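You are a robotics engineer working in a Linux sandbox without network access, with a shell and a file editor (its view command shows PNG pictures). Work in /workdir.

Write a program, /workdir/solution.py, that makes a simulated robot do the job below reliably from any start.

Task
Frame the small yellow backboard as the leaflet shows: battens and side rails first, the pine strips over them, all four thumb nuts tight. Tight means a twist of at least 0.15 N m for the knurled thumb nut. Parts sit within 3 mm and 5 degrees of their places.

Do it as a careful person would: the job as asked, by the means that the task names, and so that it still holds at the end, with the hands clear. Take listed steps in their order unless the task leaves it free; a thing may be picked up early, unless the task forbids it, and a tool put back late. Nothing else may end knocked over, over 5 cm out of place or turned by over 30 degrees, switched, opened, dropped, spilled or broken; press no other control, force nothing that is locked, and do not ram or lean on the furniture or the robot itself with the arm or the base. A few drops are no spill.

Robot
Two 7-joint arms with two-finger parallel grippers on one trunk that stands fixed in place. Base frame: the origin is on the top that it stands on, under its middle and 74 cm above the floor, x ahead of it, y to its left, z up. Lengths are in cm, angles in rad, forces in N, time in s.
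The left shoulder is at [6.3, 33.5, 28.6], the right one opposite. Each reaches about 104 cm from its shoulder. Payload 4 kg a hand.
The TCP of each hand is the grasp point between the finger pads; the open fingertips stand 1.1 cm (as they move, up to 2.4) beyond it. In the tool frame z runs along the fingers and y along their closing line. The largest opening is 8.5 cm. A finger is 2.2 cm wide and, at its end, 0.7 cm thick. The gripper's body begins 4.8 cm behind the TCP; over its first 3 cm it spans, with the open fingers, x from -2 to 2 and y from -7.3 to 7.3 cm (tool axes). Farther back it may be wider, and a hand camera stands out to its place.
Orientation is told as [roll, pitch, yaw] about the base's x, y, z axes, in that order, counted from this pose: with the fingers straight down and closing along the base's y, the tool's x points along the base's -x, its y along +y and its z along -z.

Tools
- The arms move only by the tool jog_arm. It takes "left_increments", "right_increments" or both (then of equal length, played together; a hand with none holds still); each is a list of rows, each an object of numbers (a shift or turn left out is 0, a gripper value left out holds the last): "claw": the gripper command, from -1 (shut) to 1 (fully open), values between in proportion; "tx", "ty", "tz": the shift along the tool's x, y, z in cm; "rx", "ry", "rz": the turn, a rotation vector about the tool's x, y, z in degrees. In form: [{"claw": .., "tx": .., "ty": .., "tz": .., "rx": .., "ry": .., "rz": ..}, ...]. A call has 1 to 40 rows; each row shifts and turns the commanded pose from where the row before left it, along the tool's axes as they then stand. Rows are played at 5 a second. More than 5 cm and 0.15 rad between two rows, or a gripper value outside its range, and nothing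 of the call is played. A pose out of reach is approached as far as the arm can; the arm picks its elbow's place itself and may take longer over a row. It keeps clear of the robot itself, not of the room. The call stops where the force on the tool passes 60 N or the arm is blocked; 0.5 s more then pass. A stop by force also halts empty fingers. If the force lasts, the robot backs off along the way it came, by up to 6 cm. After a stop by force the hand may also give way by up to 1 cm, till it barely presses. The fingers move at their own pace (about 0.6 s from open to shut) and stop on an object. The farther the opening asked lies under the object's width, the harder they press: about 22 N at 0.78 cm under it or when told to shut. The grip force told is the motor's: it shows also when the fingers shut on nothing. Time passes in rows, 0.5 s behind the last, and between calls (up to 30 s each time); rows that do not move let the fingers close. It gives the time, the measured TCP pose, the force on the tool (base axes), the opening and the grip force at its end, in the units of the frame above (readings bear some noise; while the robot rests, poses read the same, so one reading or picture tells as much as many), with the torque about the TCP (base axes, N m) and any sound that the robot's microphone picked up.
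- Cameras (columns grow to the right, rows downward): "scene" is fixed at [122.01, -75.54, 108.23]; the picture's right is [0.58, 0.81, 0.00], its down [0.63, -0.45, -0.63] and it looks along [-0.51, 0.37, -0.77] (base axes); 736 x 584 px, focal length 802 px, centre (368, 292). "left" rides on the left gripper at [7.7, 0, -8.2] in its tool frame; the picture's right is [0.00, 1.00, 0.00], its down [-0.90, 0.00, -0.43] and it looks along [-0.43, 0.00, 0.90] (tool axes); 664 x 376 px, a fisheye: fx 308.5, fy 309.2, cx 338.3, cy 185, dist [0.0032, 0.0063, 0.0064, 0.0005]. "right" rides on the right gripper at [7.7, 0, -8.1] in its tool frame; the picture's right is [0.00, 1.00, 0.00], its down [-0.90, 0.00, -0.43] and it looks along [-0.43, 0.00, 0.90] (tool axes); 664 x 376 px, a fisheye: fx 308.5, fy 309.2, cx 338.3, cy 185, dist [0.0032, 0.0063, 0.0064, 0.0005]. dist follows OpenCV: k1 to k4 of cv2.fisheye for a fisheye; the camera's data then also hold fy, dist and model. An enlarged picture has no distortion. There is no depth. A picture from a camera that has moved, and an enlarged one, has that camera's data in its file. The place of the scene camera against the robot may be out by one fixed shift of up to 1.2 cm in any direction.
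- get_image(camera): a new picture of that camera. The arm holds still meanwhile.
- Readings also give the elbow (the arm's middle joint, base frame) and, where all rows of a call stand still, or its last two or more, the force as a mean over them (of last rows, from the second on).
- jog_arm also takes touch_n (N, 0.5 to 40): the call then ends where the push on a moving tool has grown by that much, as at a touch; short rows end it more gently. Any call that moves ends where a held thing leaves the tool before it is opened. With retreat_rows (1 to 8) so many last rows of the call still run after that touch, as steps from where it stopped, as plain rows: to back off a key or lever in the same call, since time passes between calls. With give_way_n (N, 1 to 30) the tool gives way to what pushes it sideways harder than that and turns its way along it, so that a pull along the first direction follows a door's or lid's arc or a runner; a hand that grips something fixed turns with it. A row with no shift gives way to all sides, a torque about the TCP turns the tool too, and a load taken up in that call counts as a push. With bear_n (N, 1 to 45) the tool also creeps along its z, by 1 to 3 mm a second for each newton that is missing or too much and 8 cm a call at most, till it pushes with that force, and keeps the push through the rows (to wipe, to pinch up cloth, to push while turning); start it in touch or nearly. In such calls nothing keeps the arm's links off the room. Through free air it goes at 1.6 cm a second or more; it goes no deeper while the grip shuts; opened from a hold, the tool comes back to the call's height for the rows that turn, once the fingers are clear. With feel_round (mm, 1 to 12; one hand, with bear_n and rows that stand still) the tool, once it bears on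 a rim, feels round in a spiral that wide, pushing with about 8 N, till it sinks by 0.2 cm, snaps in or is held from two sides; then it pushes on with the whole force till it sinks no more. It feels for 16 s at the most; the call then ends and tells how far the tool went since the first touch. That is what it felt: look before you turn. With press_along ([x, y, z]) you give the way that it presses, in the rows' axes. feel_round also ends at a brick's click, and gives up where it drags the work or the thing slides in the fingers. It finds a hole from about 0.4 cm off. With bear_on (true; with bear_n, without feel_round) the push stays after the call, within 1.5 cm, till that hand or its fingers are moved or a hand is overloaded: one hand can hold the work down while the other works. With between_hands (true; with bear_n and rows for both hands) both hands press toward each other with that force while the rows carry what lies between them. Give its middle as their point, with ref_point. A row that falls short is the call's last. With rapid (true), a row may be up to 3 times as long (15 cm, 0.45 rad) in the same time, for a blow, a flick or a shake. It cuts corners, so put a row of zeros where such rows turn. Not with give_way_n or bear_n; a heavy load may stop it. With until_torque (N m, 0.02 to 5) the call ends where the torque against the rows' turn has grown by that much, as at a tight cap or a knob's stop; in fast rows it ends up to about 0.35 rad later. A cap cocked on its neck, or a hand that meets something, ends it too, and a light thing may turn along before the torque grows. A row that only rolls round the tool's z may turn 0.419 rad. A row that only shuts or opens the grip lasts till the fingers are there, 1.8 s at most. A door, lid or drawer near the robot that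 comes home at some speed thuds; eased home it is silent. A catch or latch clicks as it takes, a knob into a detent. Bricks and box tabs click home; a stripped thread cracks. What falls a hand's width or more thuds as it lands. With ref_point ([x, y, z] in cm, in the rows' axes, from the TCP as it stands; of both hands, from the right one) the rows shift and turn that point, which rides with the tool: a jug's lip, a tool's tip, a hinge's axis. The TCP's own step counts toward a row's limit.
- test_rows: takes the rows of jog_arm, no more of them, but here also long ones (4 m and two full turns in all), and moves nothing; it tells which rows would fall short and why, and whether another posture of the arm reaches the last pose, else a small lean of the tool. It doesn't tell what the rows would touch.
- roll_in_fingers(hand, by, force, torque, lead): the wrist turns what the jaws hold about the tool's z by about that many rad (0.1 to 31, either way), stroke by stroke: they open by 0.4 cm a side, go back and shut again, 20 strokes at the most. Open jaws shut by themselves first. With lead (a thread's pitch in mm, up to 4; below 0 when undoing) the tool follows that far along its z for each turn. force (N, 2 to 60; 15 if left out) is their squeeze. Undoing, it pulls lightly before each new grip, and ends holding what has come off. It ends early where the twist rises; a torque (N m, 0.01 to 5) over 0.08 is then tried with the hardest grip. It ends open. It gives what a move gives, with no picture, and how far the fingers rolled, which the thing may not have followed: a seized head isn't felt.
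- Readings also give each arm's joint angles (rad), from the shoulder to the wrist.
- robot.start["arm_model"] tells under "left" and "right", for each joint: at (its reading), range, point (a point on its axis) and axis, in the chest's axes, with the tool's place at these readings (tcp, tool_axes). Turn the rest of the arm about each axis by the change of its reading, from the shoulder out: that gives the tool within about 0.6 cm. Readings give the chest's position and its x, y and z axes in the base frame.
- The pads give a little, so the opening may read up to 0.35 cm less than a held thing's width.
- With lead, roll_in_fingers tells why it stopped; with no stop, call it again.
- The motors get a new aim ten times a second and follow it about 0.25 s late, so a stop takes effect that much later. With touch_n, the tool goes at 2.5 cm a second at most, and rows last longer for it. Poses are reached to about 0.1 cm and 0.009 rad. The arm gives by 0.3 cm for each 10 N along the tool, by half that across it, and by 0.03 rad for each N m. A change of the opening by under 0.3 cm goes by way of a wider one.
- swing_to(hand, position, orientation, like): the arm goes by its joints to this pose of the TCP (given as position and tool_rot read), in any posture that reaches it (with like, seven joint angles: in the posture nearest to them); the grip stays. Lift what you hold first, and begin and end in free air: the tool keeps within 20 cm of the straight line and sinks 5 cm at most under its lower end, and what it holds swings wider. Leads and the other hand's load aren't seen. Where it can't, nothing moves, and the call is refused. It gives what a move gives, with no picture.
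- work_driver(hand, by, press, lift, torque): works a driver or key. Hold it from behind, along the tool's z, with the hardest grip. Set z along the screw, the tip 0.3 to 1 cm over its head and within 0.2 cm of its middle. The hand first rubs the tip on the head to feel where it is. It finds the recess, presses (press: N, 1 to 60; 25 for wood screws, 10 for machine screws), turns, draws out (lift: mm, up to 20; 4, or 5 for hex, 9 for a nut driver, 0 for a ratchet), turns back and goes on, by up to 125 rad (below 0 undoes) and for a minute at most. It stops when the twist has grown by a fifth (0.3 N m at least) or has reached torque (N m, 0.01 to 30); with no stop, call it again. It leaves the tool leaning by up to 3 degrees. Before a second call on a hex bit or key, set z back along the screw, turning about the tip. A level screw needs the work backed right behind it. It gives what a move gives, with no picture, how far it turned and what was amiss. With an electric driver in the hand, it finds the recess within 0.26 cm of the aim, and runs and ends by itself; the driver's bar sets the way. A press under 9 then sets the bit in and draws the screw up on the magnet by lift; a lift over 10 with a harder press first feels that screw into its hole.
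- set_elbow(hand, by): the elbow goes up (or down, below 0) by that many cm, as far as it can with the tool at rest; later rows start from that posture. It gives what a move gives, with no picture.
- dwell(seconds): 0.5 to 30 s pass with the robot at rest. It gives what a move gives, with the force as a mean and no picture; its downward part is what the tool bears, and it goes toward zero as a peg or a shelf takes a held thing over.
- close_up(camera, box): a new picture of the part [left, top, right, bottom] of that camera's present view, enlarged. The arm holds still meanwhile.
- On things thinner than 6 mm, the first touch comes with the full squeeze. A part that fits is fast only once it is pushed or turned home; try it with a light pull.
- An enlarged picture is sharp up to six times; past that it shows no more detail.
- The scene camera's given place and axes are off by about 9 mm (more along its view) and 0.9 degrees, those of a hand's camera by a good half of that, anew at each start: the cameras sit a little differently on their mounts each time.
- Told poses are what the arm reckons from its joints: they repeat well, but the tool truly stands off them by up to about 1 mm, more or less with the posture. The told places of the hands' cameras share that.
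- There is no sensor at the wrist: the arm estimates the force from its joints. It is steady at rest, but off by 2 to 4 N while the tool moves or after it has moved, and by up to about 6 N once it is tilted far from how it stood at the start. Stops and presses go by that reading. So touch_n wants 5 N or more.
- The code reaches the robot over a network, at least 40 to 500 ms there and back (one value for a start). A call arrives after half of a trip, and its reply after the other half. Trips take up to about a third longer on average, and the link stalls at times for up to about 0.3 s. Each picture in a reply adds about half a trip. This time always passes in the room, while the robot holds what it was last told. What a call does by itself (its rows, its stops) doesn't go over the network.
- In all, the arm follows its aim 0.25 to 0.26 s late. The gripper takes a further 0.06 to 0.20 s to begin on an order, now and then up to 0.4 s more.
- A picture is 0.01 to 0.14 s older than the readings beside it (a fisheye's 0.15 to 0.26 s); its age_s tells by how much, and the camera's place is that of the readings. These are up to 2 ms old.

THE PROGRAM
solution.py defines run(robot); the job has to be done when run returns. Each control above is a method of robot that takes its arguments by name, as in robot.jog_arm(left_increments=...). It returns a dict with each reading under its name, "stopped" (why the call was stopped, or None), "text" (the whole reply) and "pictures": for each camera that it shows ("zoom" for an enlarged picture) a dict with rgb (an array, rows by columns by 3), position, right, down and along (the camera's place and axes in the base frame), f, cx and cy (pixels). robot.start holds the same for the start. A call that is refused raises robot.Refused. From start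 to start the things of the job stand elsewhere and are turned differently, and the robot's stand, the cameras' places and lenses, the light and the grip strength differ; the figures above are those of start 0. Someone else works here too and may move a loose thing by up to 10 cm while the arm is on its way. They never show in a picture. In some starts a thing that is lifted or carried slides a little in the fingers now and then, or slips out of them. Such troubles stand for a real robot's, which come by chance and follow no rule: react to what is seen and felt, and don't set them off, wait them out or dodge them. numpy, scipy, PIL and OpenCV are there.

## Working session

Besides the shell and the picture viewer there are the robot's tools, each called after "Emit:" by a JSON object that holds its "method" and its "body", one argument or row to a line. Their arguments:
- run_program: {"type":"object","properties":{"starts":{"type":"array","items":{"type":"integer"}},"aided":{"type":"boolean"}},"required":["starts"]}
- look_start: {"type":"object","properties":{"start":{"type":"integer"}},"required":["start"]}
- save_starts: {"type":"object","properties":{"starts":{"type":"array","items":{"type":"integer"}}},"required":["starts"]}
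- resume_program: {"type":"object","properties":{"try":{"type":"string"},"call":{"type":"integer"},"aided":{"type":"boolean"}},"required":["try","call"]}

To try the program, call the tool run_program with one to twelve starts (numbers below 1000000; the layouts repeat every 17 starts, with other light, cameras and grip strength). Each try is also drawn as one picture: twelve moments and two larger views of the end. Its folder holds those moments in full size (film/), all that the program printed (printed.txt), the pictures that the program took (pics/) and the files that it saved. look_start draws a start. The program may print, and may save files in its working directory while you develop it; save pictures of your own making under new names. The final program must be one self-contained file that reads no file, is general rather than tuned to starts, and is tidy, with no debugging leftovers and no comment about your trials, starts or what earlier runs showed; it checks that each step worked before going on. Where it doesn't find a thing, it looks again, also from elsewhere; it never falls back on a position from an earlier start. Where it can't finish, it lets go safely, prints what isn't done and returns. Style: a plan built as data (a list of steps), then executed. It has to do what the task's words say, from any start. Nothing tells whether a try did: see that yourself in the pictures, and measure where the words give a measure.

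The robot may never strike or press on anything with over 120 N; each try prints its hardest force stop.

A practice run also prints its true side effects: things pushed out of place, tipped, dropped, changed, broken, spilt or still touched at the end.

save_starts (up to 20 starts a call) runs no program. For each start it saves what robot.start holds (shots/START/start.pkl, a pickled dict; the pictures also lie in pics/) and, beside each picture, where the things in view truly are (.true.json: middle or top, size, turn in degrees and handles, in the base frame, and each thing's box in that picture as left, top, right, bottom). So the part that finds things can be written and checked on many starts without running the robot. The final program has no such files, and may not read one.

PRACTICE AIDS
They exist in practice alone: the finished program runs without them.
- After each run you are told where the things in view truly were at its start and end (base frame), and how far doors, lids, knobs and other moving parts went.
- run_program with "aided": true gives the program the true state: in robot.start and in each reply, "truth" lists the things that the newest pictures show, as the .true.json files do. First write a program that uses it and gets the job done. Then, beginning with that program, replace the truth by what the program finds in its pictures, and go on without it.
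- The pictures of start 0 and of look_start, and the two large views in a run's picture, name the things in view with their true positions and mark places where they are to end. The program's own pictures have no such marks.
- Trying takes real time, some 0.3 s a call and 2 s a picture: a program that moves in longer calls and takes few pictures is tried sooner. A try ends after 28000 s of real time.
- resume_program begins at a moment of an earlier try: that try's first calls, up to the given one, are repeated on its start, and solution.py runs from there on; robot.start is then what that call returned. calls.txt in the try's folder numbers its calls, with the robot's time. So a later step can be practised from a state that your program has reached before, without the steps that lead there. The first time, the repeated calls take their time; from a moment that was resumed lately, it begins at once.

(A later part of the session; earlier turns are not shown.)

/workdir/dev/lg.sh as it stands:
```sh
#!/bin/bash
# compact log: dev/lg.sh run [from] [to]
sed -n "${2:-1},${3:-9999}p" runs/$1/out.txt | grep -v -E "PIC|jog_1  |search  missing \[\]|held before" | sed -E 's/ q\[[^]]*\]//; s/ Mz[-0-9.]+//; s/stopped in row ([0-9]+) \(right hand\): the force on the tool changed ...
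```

```bash
cd /workdir; cat src/d_find.py
```

```text
# ---------------------------------------------------------------- finding things

CORNER, EXTENT, CELL = np.array([-8.0, -42.0]), (126, 48), 0.1     # the part of the table that is searched
FOUND, SURE = 0.5, 0.75
FACE = WORK_BOARD_SIZE[2] + BACKBOARD_SIZE[2]


def ring(image, radius):
    """The image read at ten places round each of its pixels."""
    angles = np.arange(10) * np.pi / 5
    return [np.roll(image, (round(radius / CELL * np.cos(a)), round(radius / CELL * np.sin(a))), (0, 1))
            for a in angles]


def peaks(image, least, radius, most):
    """Value, column and row of the highest local maxima."""
    rows, columns = np.nonzero((image >= least) & (image == cv2.dilate(image, np.ones((2 * radius + 1,) * 2))))
    return sorted(zip(image[rows, columns], columns, rows), reverse=True)[:most]


class Chart:
    """A view redrawn from straight above, as if all that it shows lay at one height."""

    def __init__(self, view, height):
        self.view, self.height, self.floor = view, height, height - 1.8
        size = (round(EXTENT[0] / CELL), round(EXTENT[1] / CELL))
        cells = np.stack(np.meshgrid(np.arange(EXTENT[0]), np.arange(EXTENT[1])), -1).reshape(-1, 2)
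        shown = view.shows(np.c_[CORNER + cells + 0.5, np.full(len(cells), height)])
        self.shown = cv2.resize(shown.reshape(EXTENT[::-1]).astype(np.float32), size)
        lens = np.array([[view.focal, 0, view.centre[0]], [0, view.focal, view.centre[1]], [0, 0, 1]])
        plane = np.array([[CELL, 0, CORNER[0]], [0, CELL, CORNER[1]], [0, 0, height], [0, 0, 1]])
        self.tone = cv2.warpPerspective(view.tone, lens @ invert(view.pose)[:3] @ plane, size,
                                        flags=cv2.INTER_LINEAR | cv2.WARP_INVERSE_MAP,
                                        borderMode=cv2.BORDER_REPLICATE)
        grey = cv2.GaussianBlur(cv2.transform(self.tone, np.full((1, 3), 1 / 3)), (0, 0), 1.2)
        self.holes = (np.min(ring(grey, 0.8), axis=0) - grey) * self.shown

    def point(self, spot, height):
        """Where the sight line through a spot of the chart is at this height."""
        eye = self.view.pose[:3, 3]
        ray = np.r_[spot, self.height] - eye
        return eye + ray * (height - eye[2]) / ray[2]

    def lines(self):
        """At half the resolution: edge strength, its two parts by doubled angle, and dark holes."""
        smooth = cv2.GaussianBlur(self.tone, (0, 0), 1.0)
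        dx, dy = (cv2.Sobel(smooth, -1, *order, scale=0.25) for order in ((1, 0), (0, 1)))
        thin = cv2.Canny((1000 * dx).astype(np.int16), (1000 * dy).astype(np.int16), 15, 25, L2gradient=True)
        xx, yy, xy = (cv2.transform(product, np.ones((1, 3))) for product in (dx * dx, dy * dy, dx * dy))
        gain = 4.5 * self.shown * (thin > 0) / (xx + yy + 0.065 ** 2)
        maps = cv2.GaussianBlur(cv2.merge([gain * (xx + yy), gain * (xx - yy), gain * 2 * xy]), (0, 0), 1.8)
        holes = cv2.dilate(np.clip(self.holes / 0.25, 0, 1), np.ones((5, 5)))
        return np.dstack([maps, holes])[::2, ::2]

    def nut_spots(self):
        """Small brass-coloured patches, and dark holes in anything yellowish or bright."""
        yellow = cv2.GaussianBlur(self.tone[..., 1] - self.tone[..., 2], (0, 0), 5)
        patches = (yellow - np.sort(ring(yellow, 2.3), axis=0)[-3]) * self.shown
        bright = cv2.GaussianBlur(self.tone[..., 1], (0, 0), 5) > np.log(225)
        holes = self.holes * ((yellow > 0.35) | bright)
        return [(is_hole, CORNER + CELL * np.array(spot[1:]))
                for is_hole, spots in ((True, peaks(holes, 0.2, 8, 30)), (False, peaks(patches, 0.12, 12, 10)))
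                for spot in spots]


def rectangles(lines, templates, most):
    """For each (length, width, hole offsets): the best few (score, middle, heading) in the lines."""
    cell = 2 * CELL
    left, top, width, height = cv2.boundingRect((lines[..., 0] > 0.1).astype(np.uint8))
    half = np.array([width, height]) / 2 + 10
    found = [[] for _ in templates]
    for angle in np.arange(0, 180, 1.5):
        axes = turn('z', angle)[:2, :2]
        size = (2 * np.abs(axes.T) @ half).astype(int)
        back = np.c_[axes, (left + width / 2, top + height / 2) - axes @ size / 2]
        strength, cos, sin, holes = cv2.split(
            cv2.warpAffine(lines, back, tuple(size), flags=cv2.INTER_LINEAR | cv2.WARP_INVERSE_MAP))
        aligned = cv2.addWeighted(cos, 2.5 * np.cos(np.radians(2 * angle)), sin, 2.5 * np.sin(np.radians(2 * angle)), 0)
        sides, ends = (np.clip(part - 1.5 * strength, 0, 1) for part in (-aligned, aligned))
        best = cv2.blur(sides, (70, 1)).max(axis=1)
        for hits, (length, breadth, offsets) in zip(found, templates):
            gap, reach = round(breadth / cell), round(length / 2 / cell)
            rows = np.nonzero(best[gap:] * best[:-gap] > 0.2)[0]
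            if len(rows) == 0:
                continue
            first, second = (cv2.blur(sides[rows + step], (2 * reach + 1, 1)) for step in (0, gap))
            end = np.mean([ends[rows + round(share * gap)] for share in np.linspace(0.15, 0.85, 7)], axis=0)
            end = cv2.dilate(end, np.ones((1, 3)))
            terms = [np.sqrt(np.abs(first * second))] * 2 + [(np.roll(end, reach, 1) + np.roll(end, -reach, 1)) / 2]
            if offsets:
                terms.append(np.mean([np.roll(holes[rows + gap // 2], round(x / cell), 1) for x in offsets], axis=0))
            hits += [(score, CORNER + cell * (back @ (x, rows[y] + gap / 2, 1)), angle)
                     for score, x, y in peaks(np.mean(terms, axis=0), 0.4, 1, 3 * most)]
    return [distinct(hits, most) for hits in found]


def distinct(hits, most):
    kept = []
    for hit in sorted(hits, key=lambda hit: -hit[0]):
        if len(kept) < most and all(norm(hit[1] - other[1]) > 1.0 for other in kept):
            kept.append(hit)
    return kept


def find_backboard(view, shape):
    best = Thing('backboard', shape, np.eye(4))
    for height in (FACE,) if shape is BACKBOARD else (FACE, FACE + 1.8, FACE + 3.0):
        chart = Chart(view, height)
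        for _, middle, angle in rectangles(chart.lines(), [(*BACKBOARD_SIZE[:2], ())], 3)[0]:
            board = Thing('backboard', shape, shift(*chart.point(middle, height)[:2], FACE) @ turn('z', angle))
            if fit(board, [view], COARSE, np.array([2, 2, 0.7, 0.015, 0.015, 0.2])) > best.score:
                best = board
    return best if best.score > FOUND else None


def calibrate(sightings, mount):
    """Fits the camera's mount so that all sightings of the backboard agree, and returns the board."""
    first = sightings[0][1]
    prior = shift(*first.place[:2], FACE) @ turn('z', heading(first.pose))
    board, matches = Thing('backboard', BACKBOARD, prior), []
    for view, seen in sightings:
        seen.pose = nearest_twin(seen.pose, prior)
        matches.append((view, view.match(seen, 0.15)))
    for reach in (2.0, 0.5):
        adjust([(board, matches, prior, LEVEL)], reach, mount)
    fit_mount([board], [view for view, _ in sightings], mount)
    return board


def find_work_board(views, others):
    """The rectangle of the work board's size that is greyest within its rim."""
    charts = [Chart(view, WORK_BOARD_SIZE[2]) for view in views]
    lines = np.array([chart.lines() for chart in charts])
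    lines = np.take_along_axis(lines, lines[..., 0].argmax(axis=0)[None, ..., None], axis=0)[0]
    warmth = sum((chart.tone[..., 0] - chart.tone[..., 2]) * chart.shown for chart in charts)
    warmth /= sum(chart.shown for chart in charts) + 1e-6
    rim = np.linspace(-1, 1, 20)[:, None] * (0, WORK_BOARD_SIZE[1] / 2, 0)

    def contrast(pose):
        inner, outer = (
            cv2.remap(warmth, np.float32([(apply(pose, rim + (end * (WORK_BOARD_SIZE[0] / 2 + step), 0, 0))[:, :2]
                                           - CORNER) / CELL for end in (-1, 1)]), None, cv2.INTER_LINEAR)
            for step in (-0.8, 0.8))
        return np.median(outer - inner, axis=1).min()

    poses = [shift(*middle, WORK_BOARD_SIZE[2]) @ turn('z', angle) @ shift(x)
             for _, middle, angle in rectangles(lines, [(*WORK_BOARD_SIZE[:2], ())], 2)[0]
             for x in np.arange(-30, 30, 0.5)]
    boards = [Thing('work board', WORK_BOARD, pose) for pose in sorted(poses, key=contrast)[-3:]]
    boards = [board for board in boards if fit(board, views, COARSE, LEVEL, others) > 0.6 * FOUND]
    return max(boards, key=lambda board: board.score, default=None)


Guess = namedtuple('Guess', 'score kind chart middle heading roll')


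def outline_guesses(chart, kinds):
    """Bars that lie flat or on their sides, wherever the chart has such a rectangle."""
    templates, cases = [], []
    for name in kinds:
        kind = KINDS[name]
        length, width, height = kind.size
        offsets = [sign * x for x in (kind.dowel_holes, kind.stud_holes) if x for sign in (-1, 1)]
        templates += [(length, width, offsets), (length, height, ())]
        cases += [(name, 0), (name, 90)]
    return [Guess(score - roll / 600, name, chart, middle, angle, roll)
            for (name, roll), hits in zip(cases, rectangles(chart.lines(), templates, 6))
            for score, middle, angle in hits]


def hole_guesses(chart, kinds, taken):
    """Bars wherever two dark spots outside the taken boxes lie as far apart as their dowel holes."""
    spots = [(value, CORNER + CELL * np.array(spot)) for value, *spot in peaks(chart.holes, 0.1, 8, 50)]
    spots = [(value, spot) for value, spot in spots if not covered(chart.point(spot, 1.3)[None], chart.view, taken)]
    return [Guess(0.3 + min(first, second), name, chart, (a + b) / 2, np.degrees(np.arctan2(*(b - a)[::-1])), 0)
            for (first, a), (second, b) in itertools.combinations(spots, 2) for name in kinds
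            if abs(norm(b - a) / (2 * KINDS[name].dowel_holes) - 1.01) < 0.07]


def guessed_bar(guess, roll, aside=0.0):
    """The bar, rolled so far, whose upper face has its middle where the guess has it."""
    _, width, height = KINDS[guess.kind].size
    stance = turn('z', guess.heading) @ shift(y=aside) @ turn('x', roll)
    face = stance[:3, 1] * width / 2 if roll == 90 else stance[:3, 2] * height / 2
    middle = guess.chart.point(guess.middle, guess.chart.floor + 2 * face[2]) - face
    return Thing(guess.kind, SHAPES[guess.kind], frame(place=middle) @ stance)


def best_bar(guess, thorough, views, others):
    stances = [(guess.roll, 0)]
    if thorough:
        stances = [(roll, 0) for roll in (0, -25, 25, -60, 60)] + [(90, y) for y in (-1.4, -0.7, 0, 0.7, 1.4)]
    tries = [guessed_bar(guess, roll, aside) for roll, aside in stances]
    for bar in tries:
        fit(bar, [guess.chart.view], COARSE[:5], LOOSE, others)
    bar = max(tries, key=lambda bar: bar.score)
    if bar.score > 0.6 * FOUND:
        fit(bar, views, COARSE[2:], LOOSE, others)
    return bar


def best_nut(chart, spot, is_hole, views, others):
    """The nut that fits best at a spot of a chart: flat either way up, leaning, or on its rim."""
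    stances = [(0, 0), (180, 0)] + [(lean, angle) for lean in (45, 90) for angle in range(0, 360, 45)]
    freedom, tries = np.array([0.7, 0.7, 0.7, 0.3, 0.3, 0.01]), []
    for lean, angle in stances:
        stance = turn('z', angle) @ turn('x', lean)
        face = 0.6 * is_hole * stance[:3, 2] * np.sign(stance[:3, 2] @ (chart.view.pose[:3, 3] - (*spot, 0)))
        nut = Thing('nut', SHAPES['nut'], frame(place=chart.point(spot, chart.floor + 0.8 + face[2]) - face) @ stance)
        fit(nut, [chart.view], COARSE[2:5], freedom, others)
        tries.append(nut)
        if nut.score > SURE and lean == 0:
            break
    tries = sorted(tries, key=lambda nut: -nut.score)[:4]
    for nut in tries:
        fit(nut, views, COARSE[1:], freedom, others)
    return max(tries, key=lambda nut: nut.score)


def covered(points, view, boxes):
    """Whether the view shows most of the points in front of, in or behind the boxes."""
    eye = view.pose[:3, 3]
    floor = eye + (points - eye) * (eye[2] / (eye[2] - points[:, 2:]))
    return Boxes(boxes).hide(eye, floor).mean() > 0.45


def find_parts(views, wanted, known, backboard, height):
    """Finds the wanted kinds of parts, each as often as it is listed, apart from the known ones.

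    Their tops are sought at about the given height.
    """
    charts = [Chart(view, height) for view in views]
    taken = [box for part in known for box in part.boxes()] + backboard.boxes()[1:]
    wanted, found = list(wanted), []

    def is_new(part, view):
        return part.kind in wanted and not covered(apply(part.pose, part.shape.core), view, taken)

    def take(candidates, least):
        for part, view in sorted(candidates, key=lambda pair: -pair[0].score):
            if part.score > least and -0.2 < part.place[2] < 9 and part not in found and is_new(part, view):
                wanted.remove(part.kind)
                found.append(part)
                taken.extend(part.boxes())

    def kinds():
        return sorted(set(wanted) - {'nut'})

    bars, guesses = [], [guess for chart in charts if kinds() for guess in outline_guesses(chart, kinds())]
    for thorough in (False, True):
        if thorough:
            guesses += [guess for chart in charts if kinds() for guess in hole_guesses(chart, kinds(), taken)]
        tried = 0
        for guess in sorted(guesses, key=lambda guess: -guess.score):
            if tried < 30 and is_new(guessed_bar(guess, guess.roll), guess.chart.view):
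                bar = best_bar(guess, thorough, views, taken)
                bars.append((bar, guess.chart.view))
                tried += bar.score < SURE
                take(bars[-1:], SURE if thorough or tilt(bar.pose) < 30 else 1)
    take(bars, FOUND)
    nuts = []
    spots = [(is_hole, spot, chart) for chart in charts if 'nut' in wanted for is_hole, spot in chart.nut_spots()]
    for is_hole, spot, chart in sorted(spots, key=lambda entry: entry[0]):
        if 'nut' in wanted and not covered(chart.point(spot, 1.3)[None], chart.view, taken):
            nuts.append((best_nut(chart, spot, is_hole, views, taken), chart.view))
            take(nuts[-1:], SURE)
    take(nuts, FOUND)
    return found
```

Emit:
{"method": "run_program", "body": {
  "starts": [57,53,58,66]
}}

```text
start 57: the program ran to its end; ended at 39 s after 24 calls; force stops 0; side effects: none; picture: runs/012_start57/film.png
truly, at the start (base frame, cm): small yellow backboard middle [52.0, -12.5, 3.4], turned 0.0 degrees; yellow frame batten middle [33.0, -17.0, 1.8], turned 90.0 degrees; yellow frame batten middle [71.0, -17.0, 1.8], turned 90.0 degrees; brown side rail middle [27.5, -17.0, 1.8], turned 90.0 degrees; brown side rail middle [76.6, -24.6, 1.8], turned -98.0 degrees; short pine cover strip middle [22.8, -20.1, 1.5], turned 96.0 degrees; short pine cover strip middle [82.0, -17.0, 1.5], turned 90.0 degrees; long pine cover strip middle [14.0, -9.1, 1.5], turned -102.0 degrees; long pine cover strip middle [98.5, -14.4, 0.6], turned 100.0 degrees; knurled thumb nut middle [43.6, -30.8, 1.5], turned 104.0 degrees; knurled thumb nut middle [36.7, -35.7, 0.6], turned 128.0 degrees; knurled thumb nut middle [69.1, -36.0, 0.6], turned 5.0 degrees; knurled thumb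 nut middle [54.8, -32.1, 1.5], turned 161.0 degrees; picture frame leaflet middle [58.9, 14.4, 13.3], turned -6.0 degrees; frame work board middle [52.0, -17.0, 0.5], turned 0.0 degrees
truly, at the end (base frame, cm): small yellow backboard middle [52.0, -12.5, 3.4], turned 0.0 degrees; yellow frame batten middle [33.0, -17.0, 1.8], turned 90.0 degrees; yellow frame batten middle [71.0, -17.0, 1.8], turned 90.0 degrees; brown side rail middle [27.5, -17.0, 1.8], turned 90.0 degrees; brown side rail middle [76.6, -24.6, 1.8], turned -98.0 degrees; short pine cover strip middle [22.8, -20.1, 1.5], turned 96.0 degrees; short pine cover strip middle [82.0, -17.0, 1.5], turned 90.0 degrees; long pine cover strip middle [14.0, -9.1, 1.5], turned -102.0 degrees; long pine cover strip middle [98.5, -14.4, 0.6], turned 100.0 degrees; knurled thumb nut middle [43.6, -30.8, 1.5], turned 104.0 degrees; knurled thumb nut middle [36.7, -35.7, 0.6], turned 128.0 degrees; knurled thumb nut middle [69.1, -36.0, 0.6], turned 5.0 degrees; knurled thumb nut middle [54.8, -32.1, 1.5], turned 161.0 degrees; frame work board middle [52.0, -17.0, 0.5], turned 0.0 degrees; picture frame leaflet middle [58.9, 14.4, 13.3], turned -6.0 degrees
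CRASH Setback('the backboard was not found')

start 53: the program ran to its end; ended at 128 s after 60 calls; force stops 0; side effects: none; picture: runs/012_start53/film.png
truly, at the start (base frame, cm): small yellow backboard middle [52.0, -12.5, 3.4], turned 0.0 degrees; yellow frame batten middle [33.0, -17.0, 1.8], turned 90.0 degrees; yellow frame batten middle [71.0, -17.0, 1.8], turned 90.0 degrees; brown side rail middle [27.5, -17.0, 1.8], turned 90.0 degrees; brown side rail middle [76.2, -18.5, 1.8], turned 95.0 degrees; short pine cover strip middle [22.0, -17.0, 1.5], turned 90.0 degrees; short pine cover strip middle [82.0, -17.0, 1.5], turned 90.0 degrees; long pine cover strip middle [10.4, -15.2, 1.2], turned -89.0 degrees; long pine cover strip middle [92.4, -14.3, 1.4], turned -74.0 degrees; knurled thumb nut middle [39.1, -35.7, 0.6], turned 124.0 degrees; knurled thumb nut middle [32.4, -35.2, 0.6], turned -121.0 degrees; knurled thumb nut middle [67.3, -35.7, 0.6], turned 120.0 degrees; knurled thumb nut middle [61.3, -30.5, 1.5], turned 83.0 degrees; picture frame leaflet middle [58.5, 14.6, 13.3], turned 5.0 degrees; frame work board middle [52.0, -17.0, 0.5], turned 0.0 degrees
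truly, at the end (base frame, cm): small yellow backboard middle [52.1, -12.5, 3.4], turned 0.0 degrees; yellow frame batten middle [33.1, -17.0, 1.8], turned 90.0 degrees; yellow frame batten middle [71.1, -17.0, 1.8], turned 90.0 degrees; brown side rail middle [27.6, -17.0, 1.8], turned 90.0 degrees; brown side rail middle [76.0, -18.4, 1.8], turned 92.0 degrees; short pine cover strip middle [22.1, -17.0, 1.5], turned 90.0 degrees; short pine cover strip middle [80.4, -16.6, 1.5], turned 80.0 degrees; long pine cover strip middle [49.9, -30.1, 2.7], turned 179.0 degrees; long pine cover strip middle [52.6, -13.9, 2.4], turned -90.0 degrees; knurled thumb nut middle [39.1, -35.7, 0.6], turned 124.0 degrees; knurled thumb nut middle [32.4, -35.2, 0.6], turned -121.0 degrees; knurled thumb nut middle [67.3, -35.7, 0.6], turned 120.0 degrees; knurled thumb nut middle [61.4, -30.5, 1.5], turned 83.0 degrees; frame work board middle [52.1, -17.0, 0.5], turned 0.0 degrees; picture frame leaflet middle [58.5, 14.6, 13.3], turned 5.0 degrees
ok long strip 0
ok long strip 0

start 58: the program ran to its end; ended at 179 s after 102 calls; force stops 0; side effects: none; picture: runs/012_start58/film.png
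truly, at the start (base frame, cm): small yellow backboard middle [52.0, -12.5, 3.4], turned 0.0 degrees; yellow frame batten middle [33.0, -17.0, 1.8], turned 90.0 degrees; yellow frame batten middle [71.0, -17.0, 1.8], turned 90.0 degrees; brown side rail middle [27.5, -17.0, 1.8], turned 90.0 degrees; brown side rail middle [76.5, -17.0, 1.8], turned 90.0 degrees; short pine cover strip middle [22.0, -17.0, 1.5], turned 90.0 degrees; short pine cover strip middle [83.3, -22.7, 1.5], turned 89.0 degrees; long pine cover strip middle [8.8, -13.1, 0.6], turned 85.0 degrees; long pine cover strip middle [92.5, -13.8, 1.4], turned 76.0 degrees; knurled thumb nut middle [46.6, -33.7, 1.1], turned -173.0 degrees; knurled thumb nut middle [41.8, -34.2, 1.2], turned -175.0 degrees; knurled thumb nut middle [67.6, -35.5, 0.6], turned -90.0 degrees; knurled thumb nut middle [62.5, -32.0, 1.5], turned -55.0 degrees; picture frame leaflet middle [57.4, 15.7, 13.3], turned -11.0 degrees; frame work board middle [52.0, -17.0, 0.5], turned 0.0 degrees
truly, at the end (base frame, cm): small yellow backboard middle [52.0, -12.5, 3.4], turned 0.0 degrees; yellow frame batten middle [33.0, -17.0, 1.8], turned 90.0 degrees; yellow frame batten middle [71.0, -17.0, 1.8], turned 90.0 degrees; brown side rail middle [27.5, -17.0, 1.8], turned 90.0 degrees; brown side rail middle [76.5, -17.0, 1.8], turned 90.0 degrees; short pine cover strip middle [22.0, -17.0, 1.5], turned 90.0 degrees; short pine cover strip middle [83.3, -22.7, 1.5], turned 89.0 degrees; long pine cover strip middle [13.5, -9.4, 1.5], turned 85.0 degrees; long pine cover strip middle [52.4, -16.9, 2.4], turned 90.0 degrees; knurled thumb nut middle [46.5, -29.0, 1.5], turned -128.0 degrees; knurled thumb nut middle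 [41.8, -34.2, 1.2], turned -175.0 degrees; knurled thumb nut middle [67.6, -35.5, 0.6], turned -90.0 degrees; knurled thumb nut middle [62.5, -32.0, 1.5], turned -55.0 degrees; frame work board middle [52.0, -17.0, 0.5], turned 0.0 degrees; picture frame leaflet middle [57.4, 15.7, 13.3], turned -11.0 degrees
ok long strip 0
long strip the part slipped out of the fingers
ok nut 1
nut there is no way to take the nut

start 66: the program ran to its end; ended at 141 s after 64 calls; force stops 0; side effects: none; picture: runs/012_start66/film.png
truly, at the start (base frame, cm): small yellow backboard middle [52.9, -12.5, 3.4], turned 2.0 degrees; yellow frame batten middle [34.0, -17.6, 1.8], turned 92.0 degrees; yellow frame batten middle [72.0, -16.5, 1.8], turned 92.0 degrees; brown side rail middle [28.5, -17.7, 1.8], turned 92.0 degrees; brown side rail middle [77.5, -16.3, 1.8], turned 92.0 degrees; short pine cover strip middle [23.0, -17.9, 1.5], turned 92.0 degrees; short pine cover strip middle [95.9, -13.1, 1.1], turned -70.0 degrees; long pine cover strip middle [17.1, -22.8, 1.5], turned 90.0 degrees; long pine cover strip middle [87.7, -10.2, 1.5], turned 97.0 degrees; knurled thumb nut middle [46.3, -26.2, 1.5], turned 1.0 degrees; knurled thumb nut middle [39.6, -34.4, 0.8], turned 74.0 degrees; knurled thumb nut middle [54.3, -28.3, 1.5], turned 176.0 degrees; knurled thumb nut middle [62.8, -31.6, 1.5], turned -82.0 degrees; picture frame leaflet middle [60.8, 12.7, 13.3], turned 0.0 degrees; frame work board middle [53.0, -17.0, 0.5], turned 2.0 degrees
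truly, at the end (base frame, cm): small yellow backboard middle [52.9, -12.5, 3.4], turned 2.0 degrees; yellow frame batten middle [34.0, -17.6, 1.8], turned 92.0 degrees; yellow frame batten middle [72.0, -16.5, 1.8], turned 92.0 degrees; brown side rail middle [28.5, -17.7, 1.8], turned 92.0 degrees; brown side rail middle [77.5, -16.3, 1.8], turned 92.0 degrees; short pine cover strip middle [23.0, -17.9, 1.5], turned 92.0 degrees; short pine cover strip middle [53.2, -12.5, 2.4], turned 90.0 degrees; long pine cover strip middle [17.0, -22.8, 1.5], turned 90.0 degrees; long pine cover strip middle [84.8, -11.4, 1.5], turned 106.0 degrees; knurled thumb nut middle [46.3, -26.2, 1.5], turned 1.0 degrees; knurled thumb nut middle [40.2, -30.9, 1.5], turned 98.0 degrees; knurled thumb nut middle [54.3, -28.3, 1.5], turned 176.0 degrees; knurled thumb nut middle [62.8, -31.6, 1.5], turned -82.0 degrees; frame work board middle [53.0, -17.0, 0.5], turned 2.0 degrees; picture frame leaflet middle [60.8, 12.7, 13.3], turned 0.0 degrees
ok short strip 0
ok nut 0
```

```bash
cd /workdir; for s in 57 53; do echo "#### $s"; W=230 dev/lg.sh 012_start$s; done
```

```text
#### 57
#1 jog_8  [43.35,-40.87,38.] yaw0.0 l-0.1 r-0.1 d56 F[0.,0.,-2.] o8.51 t2 
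#2 jog_  [43.35,-40.85,38.01] yaw0.0 l-0.1 r0.0 d56 F[0.,1.,0.] o8.51 t5 
#3 swin {'position': [52, -26, 30], 'orientation': [0, 0, 1.5707963267948966], 'like': [0.15, 0.45, 0, 1.4, 0, 1.3, -1.7]} [51.98,-26.01,30.] yaw90.1 l-0.2 r-0.1 d57 F[0.,-1.,0.] o8.51 t9 
#4 jog_2  [52.06,-20.34,29.8] yaw89.9 l0.3 r0.1 d58 F[0.,-1.,1.] o8.51 t10 
#7 jog_14  [26.26,-20.03,36.77] yaw180.1 l0.3 r-0.1 d46 F[1.,0.,0.] o8.51 t15 
#10 jog_14  [21.96,-15.64,33.83] yaw269.9 l-0.3 r0.0 d43 F[0.,-1.,0.] o8.51 t20 
#13 jog_10  [52.,-14.8,27.6] yaw269.9 l-0.0 r-0.2 d58 F[0.,1.,-1.] o8.51 t24 
#16 jog_14  [51.82,-21.03,33.61] yaw179.8 l10.1 r-0.3 d55 F[0.,1.,-1.] o8.51 t29 
#19 jog_9  [81.01,-19.71,32.41] yaw189.9 l21.5 r-0.2 d73 F[0.,1.,-1.] o8.51 t33 
#22 jog_10  [77.74,-27.31,29.28] yaw129.9 l25.2 r-0.4 d71 F[0.,0.,0.] o8.51 t37 
 !! survey the backboard was not found
Traceback (most recent call last):
  File "solution.py", line 1694, in run
 try: body(_Spy(robot))
      ~~~~^^^^^^^^^^^^^
  File "solution.py", line 1703, in _body
 job=Job(robot); job.get_ready(); job.survey()
                                  ~~~~~~~~~~^^
  File "solution.py", line 1665, in f
 try: r=g(self,*a,**k)
        ~^^^^^^^^^^^^^
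  File "solution.py", line 1204, in survey
 raise Setback('the backboard was not found')
<run_path>.Setback: the backboard was not found

END real 62 cpu 9
#### 53
#1 jog_8  [48.25,-50.9,38.05] yaw359.9 l-0.0 r0.0 d61 F[-2.,1.,-1.] o8.51 t2 
#2 jog_  [48.27,-50.92,37.99] yaw359.9 l0.1 r0.0 d61 F[-2.,1.,0.] o8.51 t4 
#3 swin {'position': [52, -26, 30], 'orientation': [0, 0, 1.5707963267948966], 'like': [0.15, 0.45, 0, 1.4, 0, 1.3, -1.7]} [52.,-26.,30.02] yaw90.0 l0.2 r-0.0 d57 F[-2.,-2.,-1.] o8.51 t7 
#4 jog_2  [52.02,-20.24,29.8] yaw89.9 l0.2 r-0.1 d58 F[-3.,0.,0.] o8.51 t8 
#7 jog_14  [26.32,-20.07,36.87] yaw180.1 l-0.3 r-0.2 d46 F[0.,0.,1.] o8.51 t12 
#10 jog_14  [22.,-15.63,33.76] yaw269.9 l0.1 r-0.1 d43 F[0.,-2.,0.] o8.51 t17 
#13 jog_10  [52.02,-14.76,27.86] yaw269.8 l-0.1 r0.0 d58 F[-2.,0.,0.] o8.51 t20 
#16 jog_14  [51.86,-21.07,33.65] yaw180.4 l10.0 r-0.1 d55 F[-1.,1.,-1.] o8.51 t25 
#19 jog_9  [80.95,-19.56,32.45] yaw190.0 l22.0 r-0.2 d72 F[0.,1.,-1.] o8.51 t28 
#22 jog_10  [77.82,-27.3,29.31] yaw130.2 l25.1 r0.3 d71 F[0.,3.,0.] o8.51 t32 
 search short strip[22.02,-16.98,1.49] h90.2 T0 s0.95; batten[33.,-16.95,1.84] h90.2 T0 s0.91; short strip[81.98,-16.86,1.48] h90.1 T0 s0.93; batten[70.99,-16.86,1.85] h90.1 T0 s0.90; side rail[27.51,-16.99,1.82] h90.2 T0 s0.82; l
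SURVEY mount[-0.132,-0.08,-0.194,0.002,0.004,-0.01] backboard[51.99,-12.39,1.79] h0.1 T0 s0.83 work board[52.11,-16.93,0.87] h0.2 T0 s0.64
  short strip[22.02,-16.98,1.49] h90.2 T0 s0.95
  batten[33.,-16.95,1.83] h90.2 T0 s0.91
  short strip[81.98,-16.86,1.48] h90.1 T0 s0.93
  batten[70.99,-16.86,1.84] h90.1 T0 s0.90
  side rail[27.5,-16.99,1.84] h90.2 T0 s0.82
  long strip[92.43,-14.13,1.41] h105.9 T11 s0.87
  side rail[76.19,-18.38,1.86] h95.3 T0 s0.85
  long strip[10.43,-15.24,1.19] h90.9 T90 s0.78
  nut[61.31,-30.37,1.5] h-0.2 T0 s0.88
  nut[39.18,-35.63,0.61] h0.1 T0 s0.87
  nut[67.33,-35.56,0.61] h-8.2 T0 s0.86
  nut[32.46,-35.13,0.62] h44.7 T0 s0.85
=== FETCH long strip[92.43,-14.13,1.41] h105.9 T11 s0.87 after call 24
 grasp long strip[92.43,-14.13,1.41] h105.9 T11 s0.87 -> c11.1 [91.6,-10.2,2.64] yaw219.7 l52.6 r-13.8 d72 o8.5 skew-54 x-3.0
#26 jog_15  [86.75,-17.69,11.2] yaw219.4 l52.7 r-13.9 d67 F[2.,-2.,-1.] o8.51 t59 
 recheck long strip[92.48,-14.11,1.37] h106.0 T10 s0.91
 grasp long strip[92.48,-14.11,1.37] h106.0 T10 s0.91 -> c10.9 [91.64,-10.19,2.62] yaw219.5 l52.9 r-14.1 d72 o8.5 skew-54 x-3.0
#30 jog_4  [91.91,-10.45,5.57] yaw219.8 l52.8 r-13.6 d72 F[0.,-2.,-1.] o8.51 t62 
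#31 jog_7 {'touch_n': 9.0} [91.64,-10.19,2.56] yaw220.0 l53.3 r-13.9 d72 F[-1.,-1.,0.] o8.51 t64 
#32 jog_15  [91.2,-11.1,3.72] yaw219.7 l53.4 r-14.0 d72 F[0.,-2.,4.] o2.43 t68 
#33 jog_7  [91.17,-11.12,4.58] yaw219.7 l53.3 r-14.1 d72 F[0.,-1.,-2.] o2.43 t70 
#34 jog_4  [91.1,-11.2,6.35] yaw219.7 l53.3 r-14.0 d71 F[-1.,0.,-1.] o2.43 t71 
 held [-3.02,0.02,-1.63] rot[0.6,-59.6,-0.6] s0.79 handy=False
#38 jog_23  [52.63,-11.11,6.02] yaw269.6 l59.6 r-0.3 d47 F[-1.,0.,-1.] o2.43 t78 
#39 jog_8 {'touch_n': 6.0} [52.62,-11.01,4.51] yaw269.7 l59.4 r0.4 d47 F[-2.,-3.,0.] o2.39 t80 TOUCH6
#40 jog_2  [52.62,-11.01,4.5] yaw269.7 l59.4 r0.4 d47 F[-2.,-3.,0.] o3.80 t81 
#41 jog_8  [52.48,-13.67,8.03] yaw269.8 l59.3 r0.4 d47 F[0.,-1.,-1.] o3.80 t84 
 set down long strip[52.61,-13.95,1.5] h90.1 T0 s0.91
=== FETCH long strip[10.43,-15.24,1.19] h90.9 T90 s0.78 after call 41
#42 jog_26  [52.06,-26.04,29.97] yaw89.9 l-0.2 r-0.1 d57 F[-2.,0.,-1.] o3.80 t89 
#43 swin {'position': [52, -26, 30], 'orientation': [0, 0, 1.5707963267948966], 'like': [0.15, 0.45, 0, 1.4, 0, 1.3, -1.7]} [51.97,-26.01,30.] yaw89.9 l0.1 r0.2 d57 F[-1.,-1.,-2.] o3.80 t92 
 grasp long strip[10.43,-15.24,1.19] h90.9 T90 s0.78 -> c9.1 [10.48,-14.58,3.67] yaw265.9 l-20.0 r-0.1 d30 o3.2 skew-5 x0.3
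#45 jog_40  [10.78,-10.85,15.8] yaw266.1 l-19.9 r0.1 d37 F[-3.,0.,3.] o8.51 t104 
 recheck long strip[10.41,-15.2,1.19] h90.9 T90 s0.83
 grasp long strip[10.41,-15.2,1.19] h90.9 T90 s0.83 -> c8.9 [10.46,-14.54,3.67] yaw265.9 l-20.0 r0.0 d30 o3.2 skew-5 x0.3
#49 jog_4  [10.42,-14.62,6.69] yaw265.8 l-20.1 r0.1 d30 F[-3.,1.,1.] o3.25 t107 
#50 jog_8 {'touch_n': 9.0} [10.45,-14.5,3.63] yaw265.8 l-20.2 r0.0 d30 F[-2.,2.,2.] o3.25 t109 
#51 jog_2  [10.45,-14.5,3.66] yaw265.8 l-20.2 r0.0 d30 F[-2.,1.,2.] o1.20 t110 
#52 jog_7  [10.46,-14.49,4.89] yaw265.8 l-20.1 r0.1 d30 F[-2.,0.,-1.] o1.20 t112 
#53 jog_4  [10.44,-14.5,6.68] yaw265.8 l-20.1 r0.1 d30 F[-2.,1.,-1.] o1.20 t114 
 held [0.22,0.01,2.62] rot[88.9,15.8,-16.] UNSEEN handy=False
#57 jog_29  [49.92,-26.99,9.1] yaw165.2 l0.1 r45.1 d57 F[-2.,2.,2.] o1.20 t122 
#58 jog_7 {'touch_n': 6.0} [49.95,-27.05,6.86] yaw164.8 l-0.2 r44.8 d57 F[-2.,0.,4.] o1.20 t124 
#59 jog_2  [49.95,-27.04,6.86] yaw164.8 l-0.1 r44.8 d57 F[-2.,2.,2.] o2.60 t125 
#60 jog_10  [50.53,-25.02,11.02] yaw164.9 l-0.1 r44.8 d58 F[-2.,2.,1.] o2.60 t128 
 set down long strip[49.67,-28.9,1.5] h-0.6 T0 s0.83
END real 198 cpu 28
```

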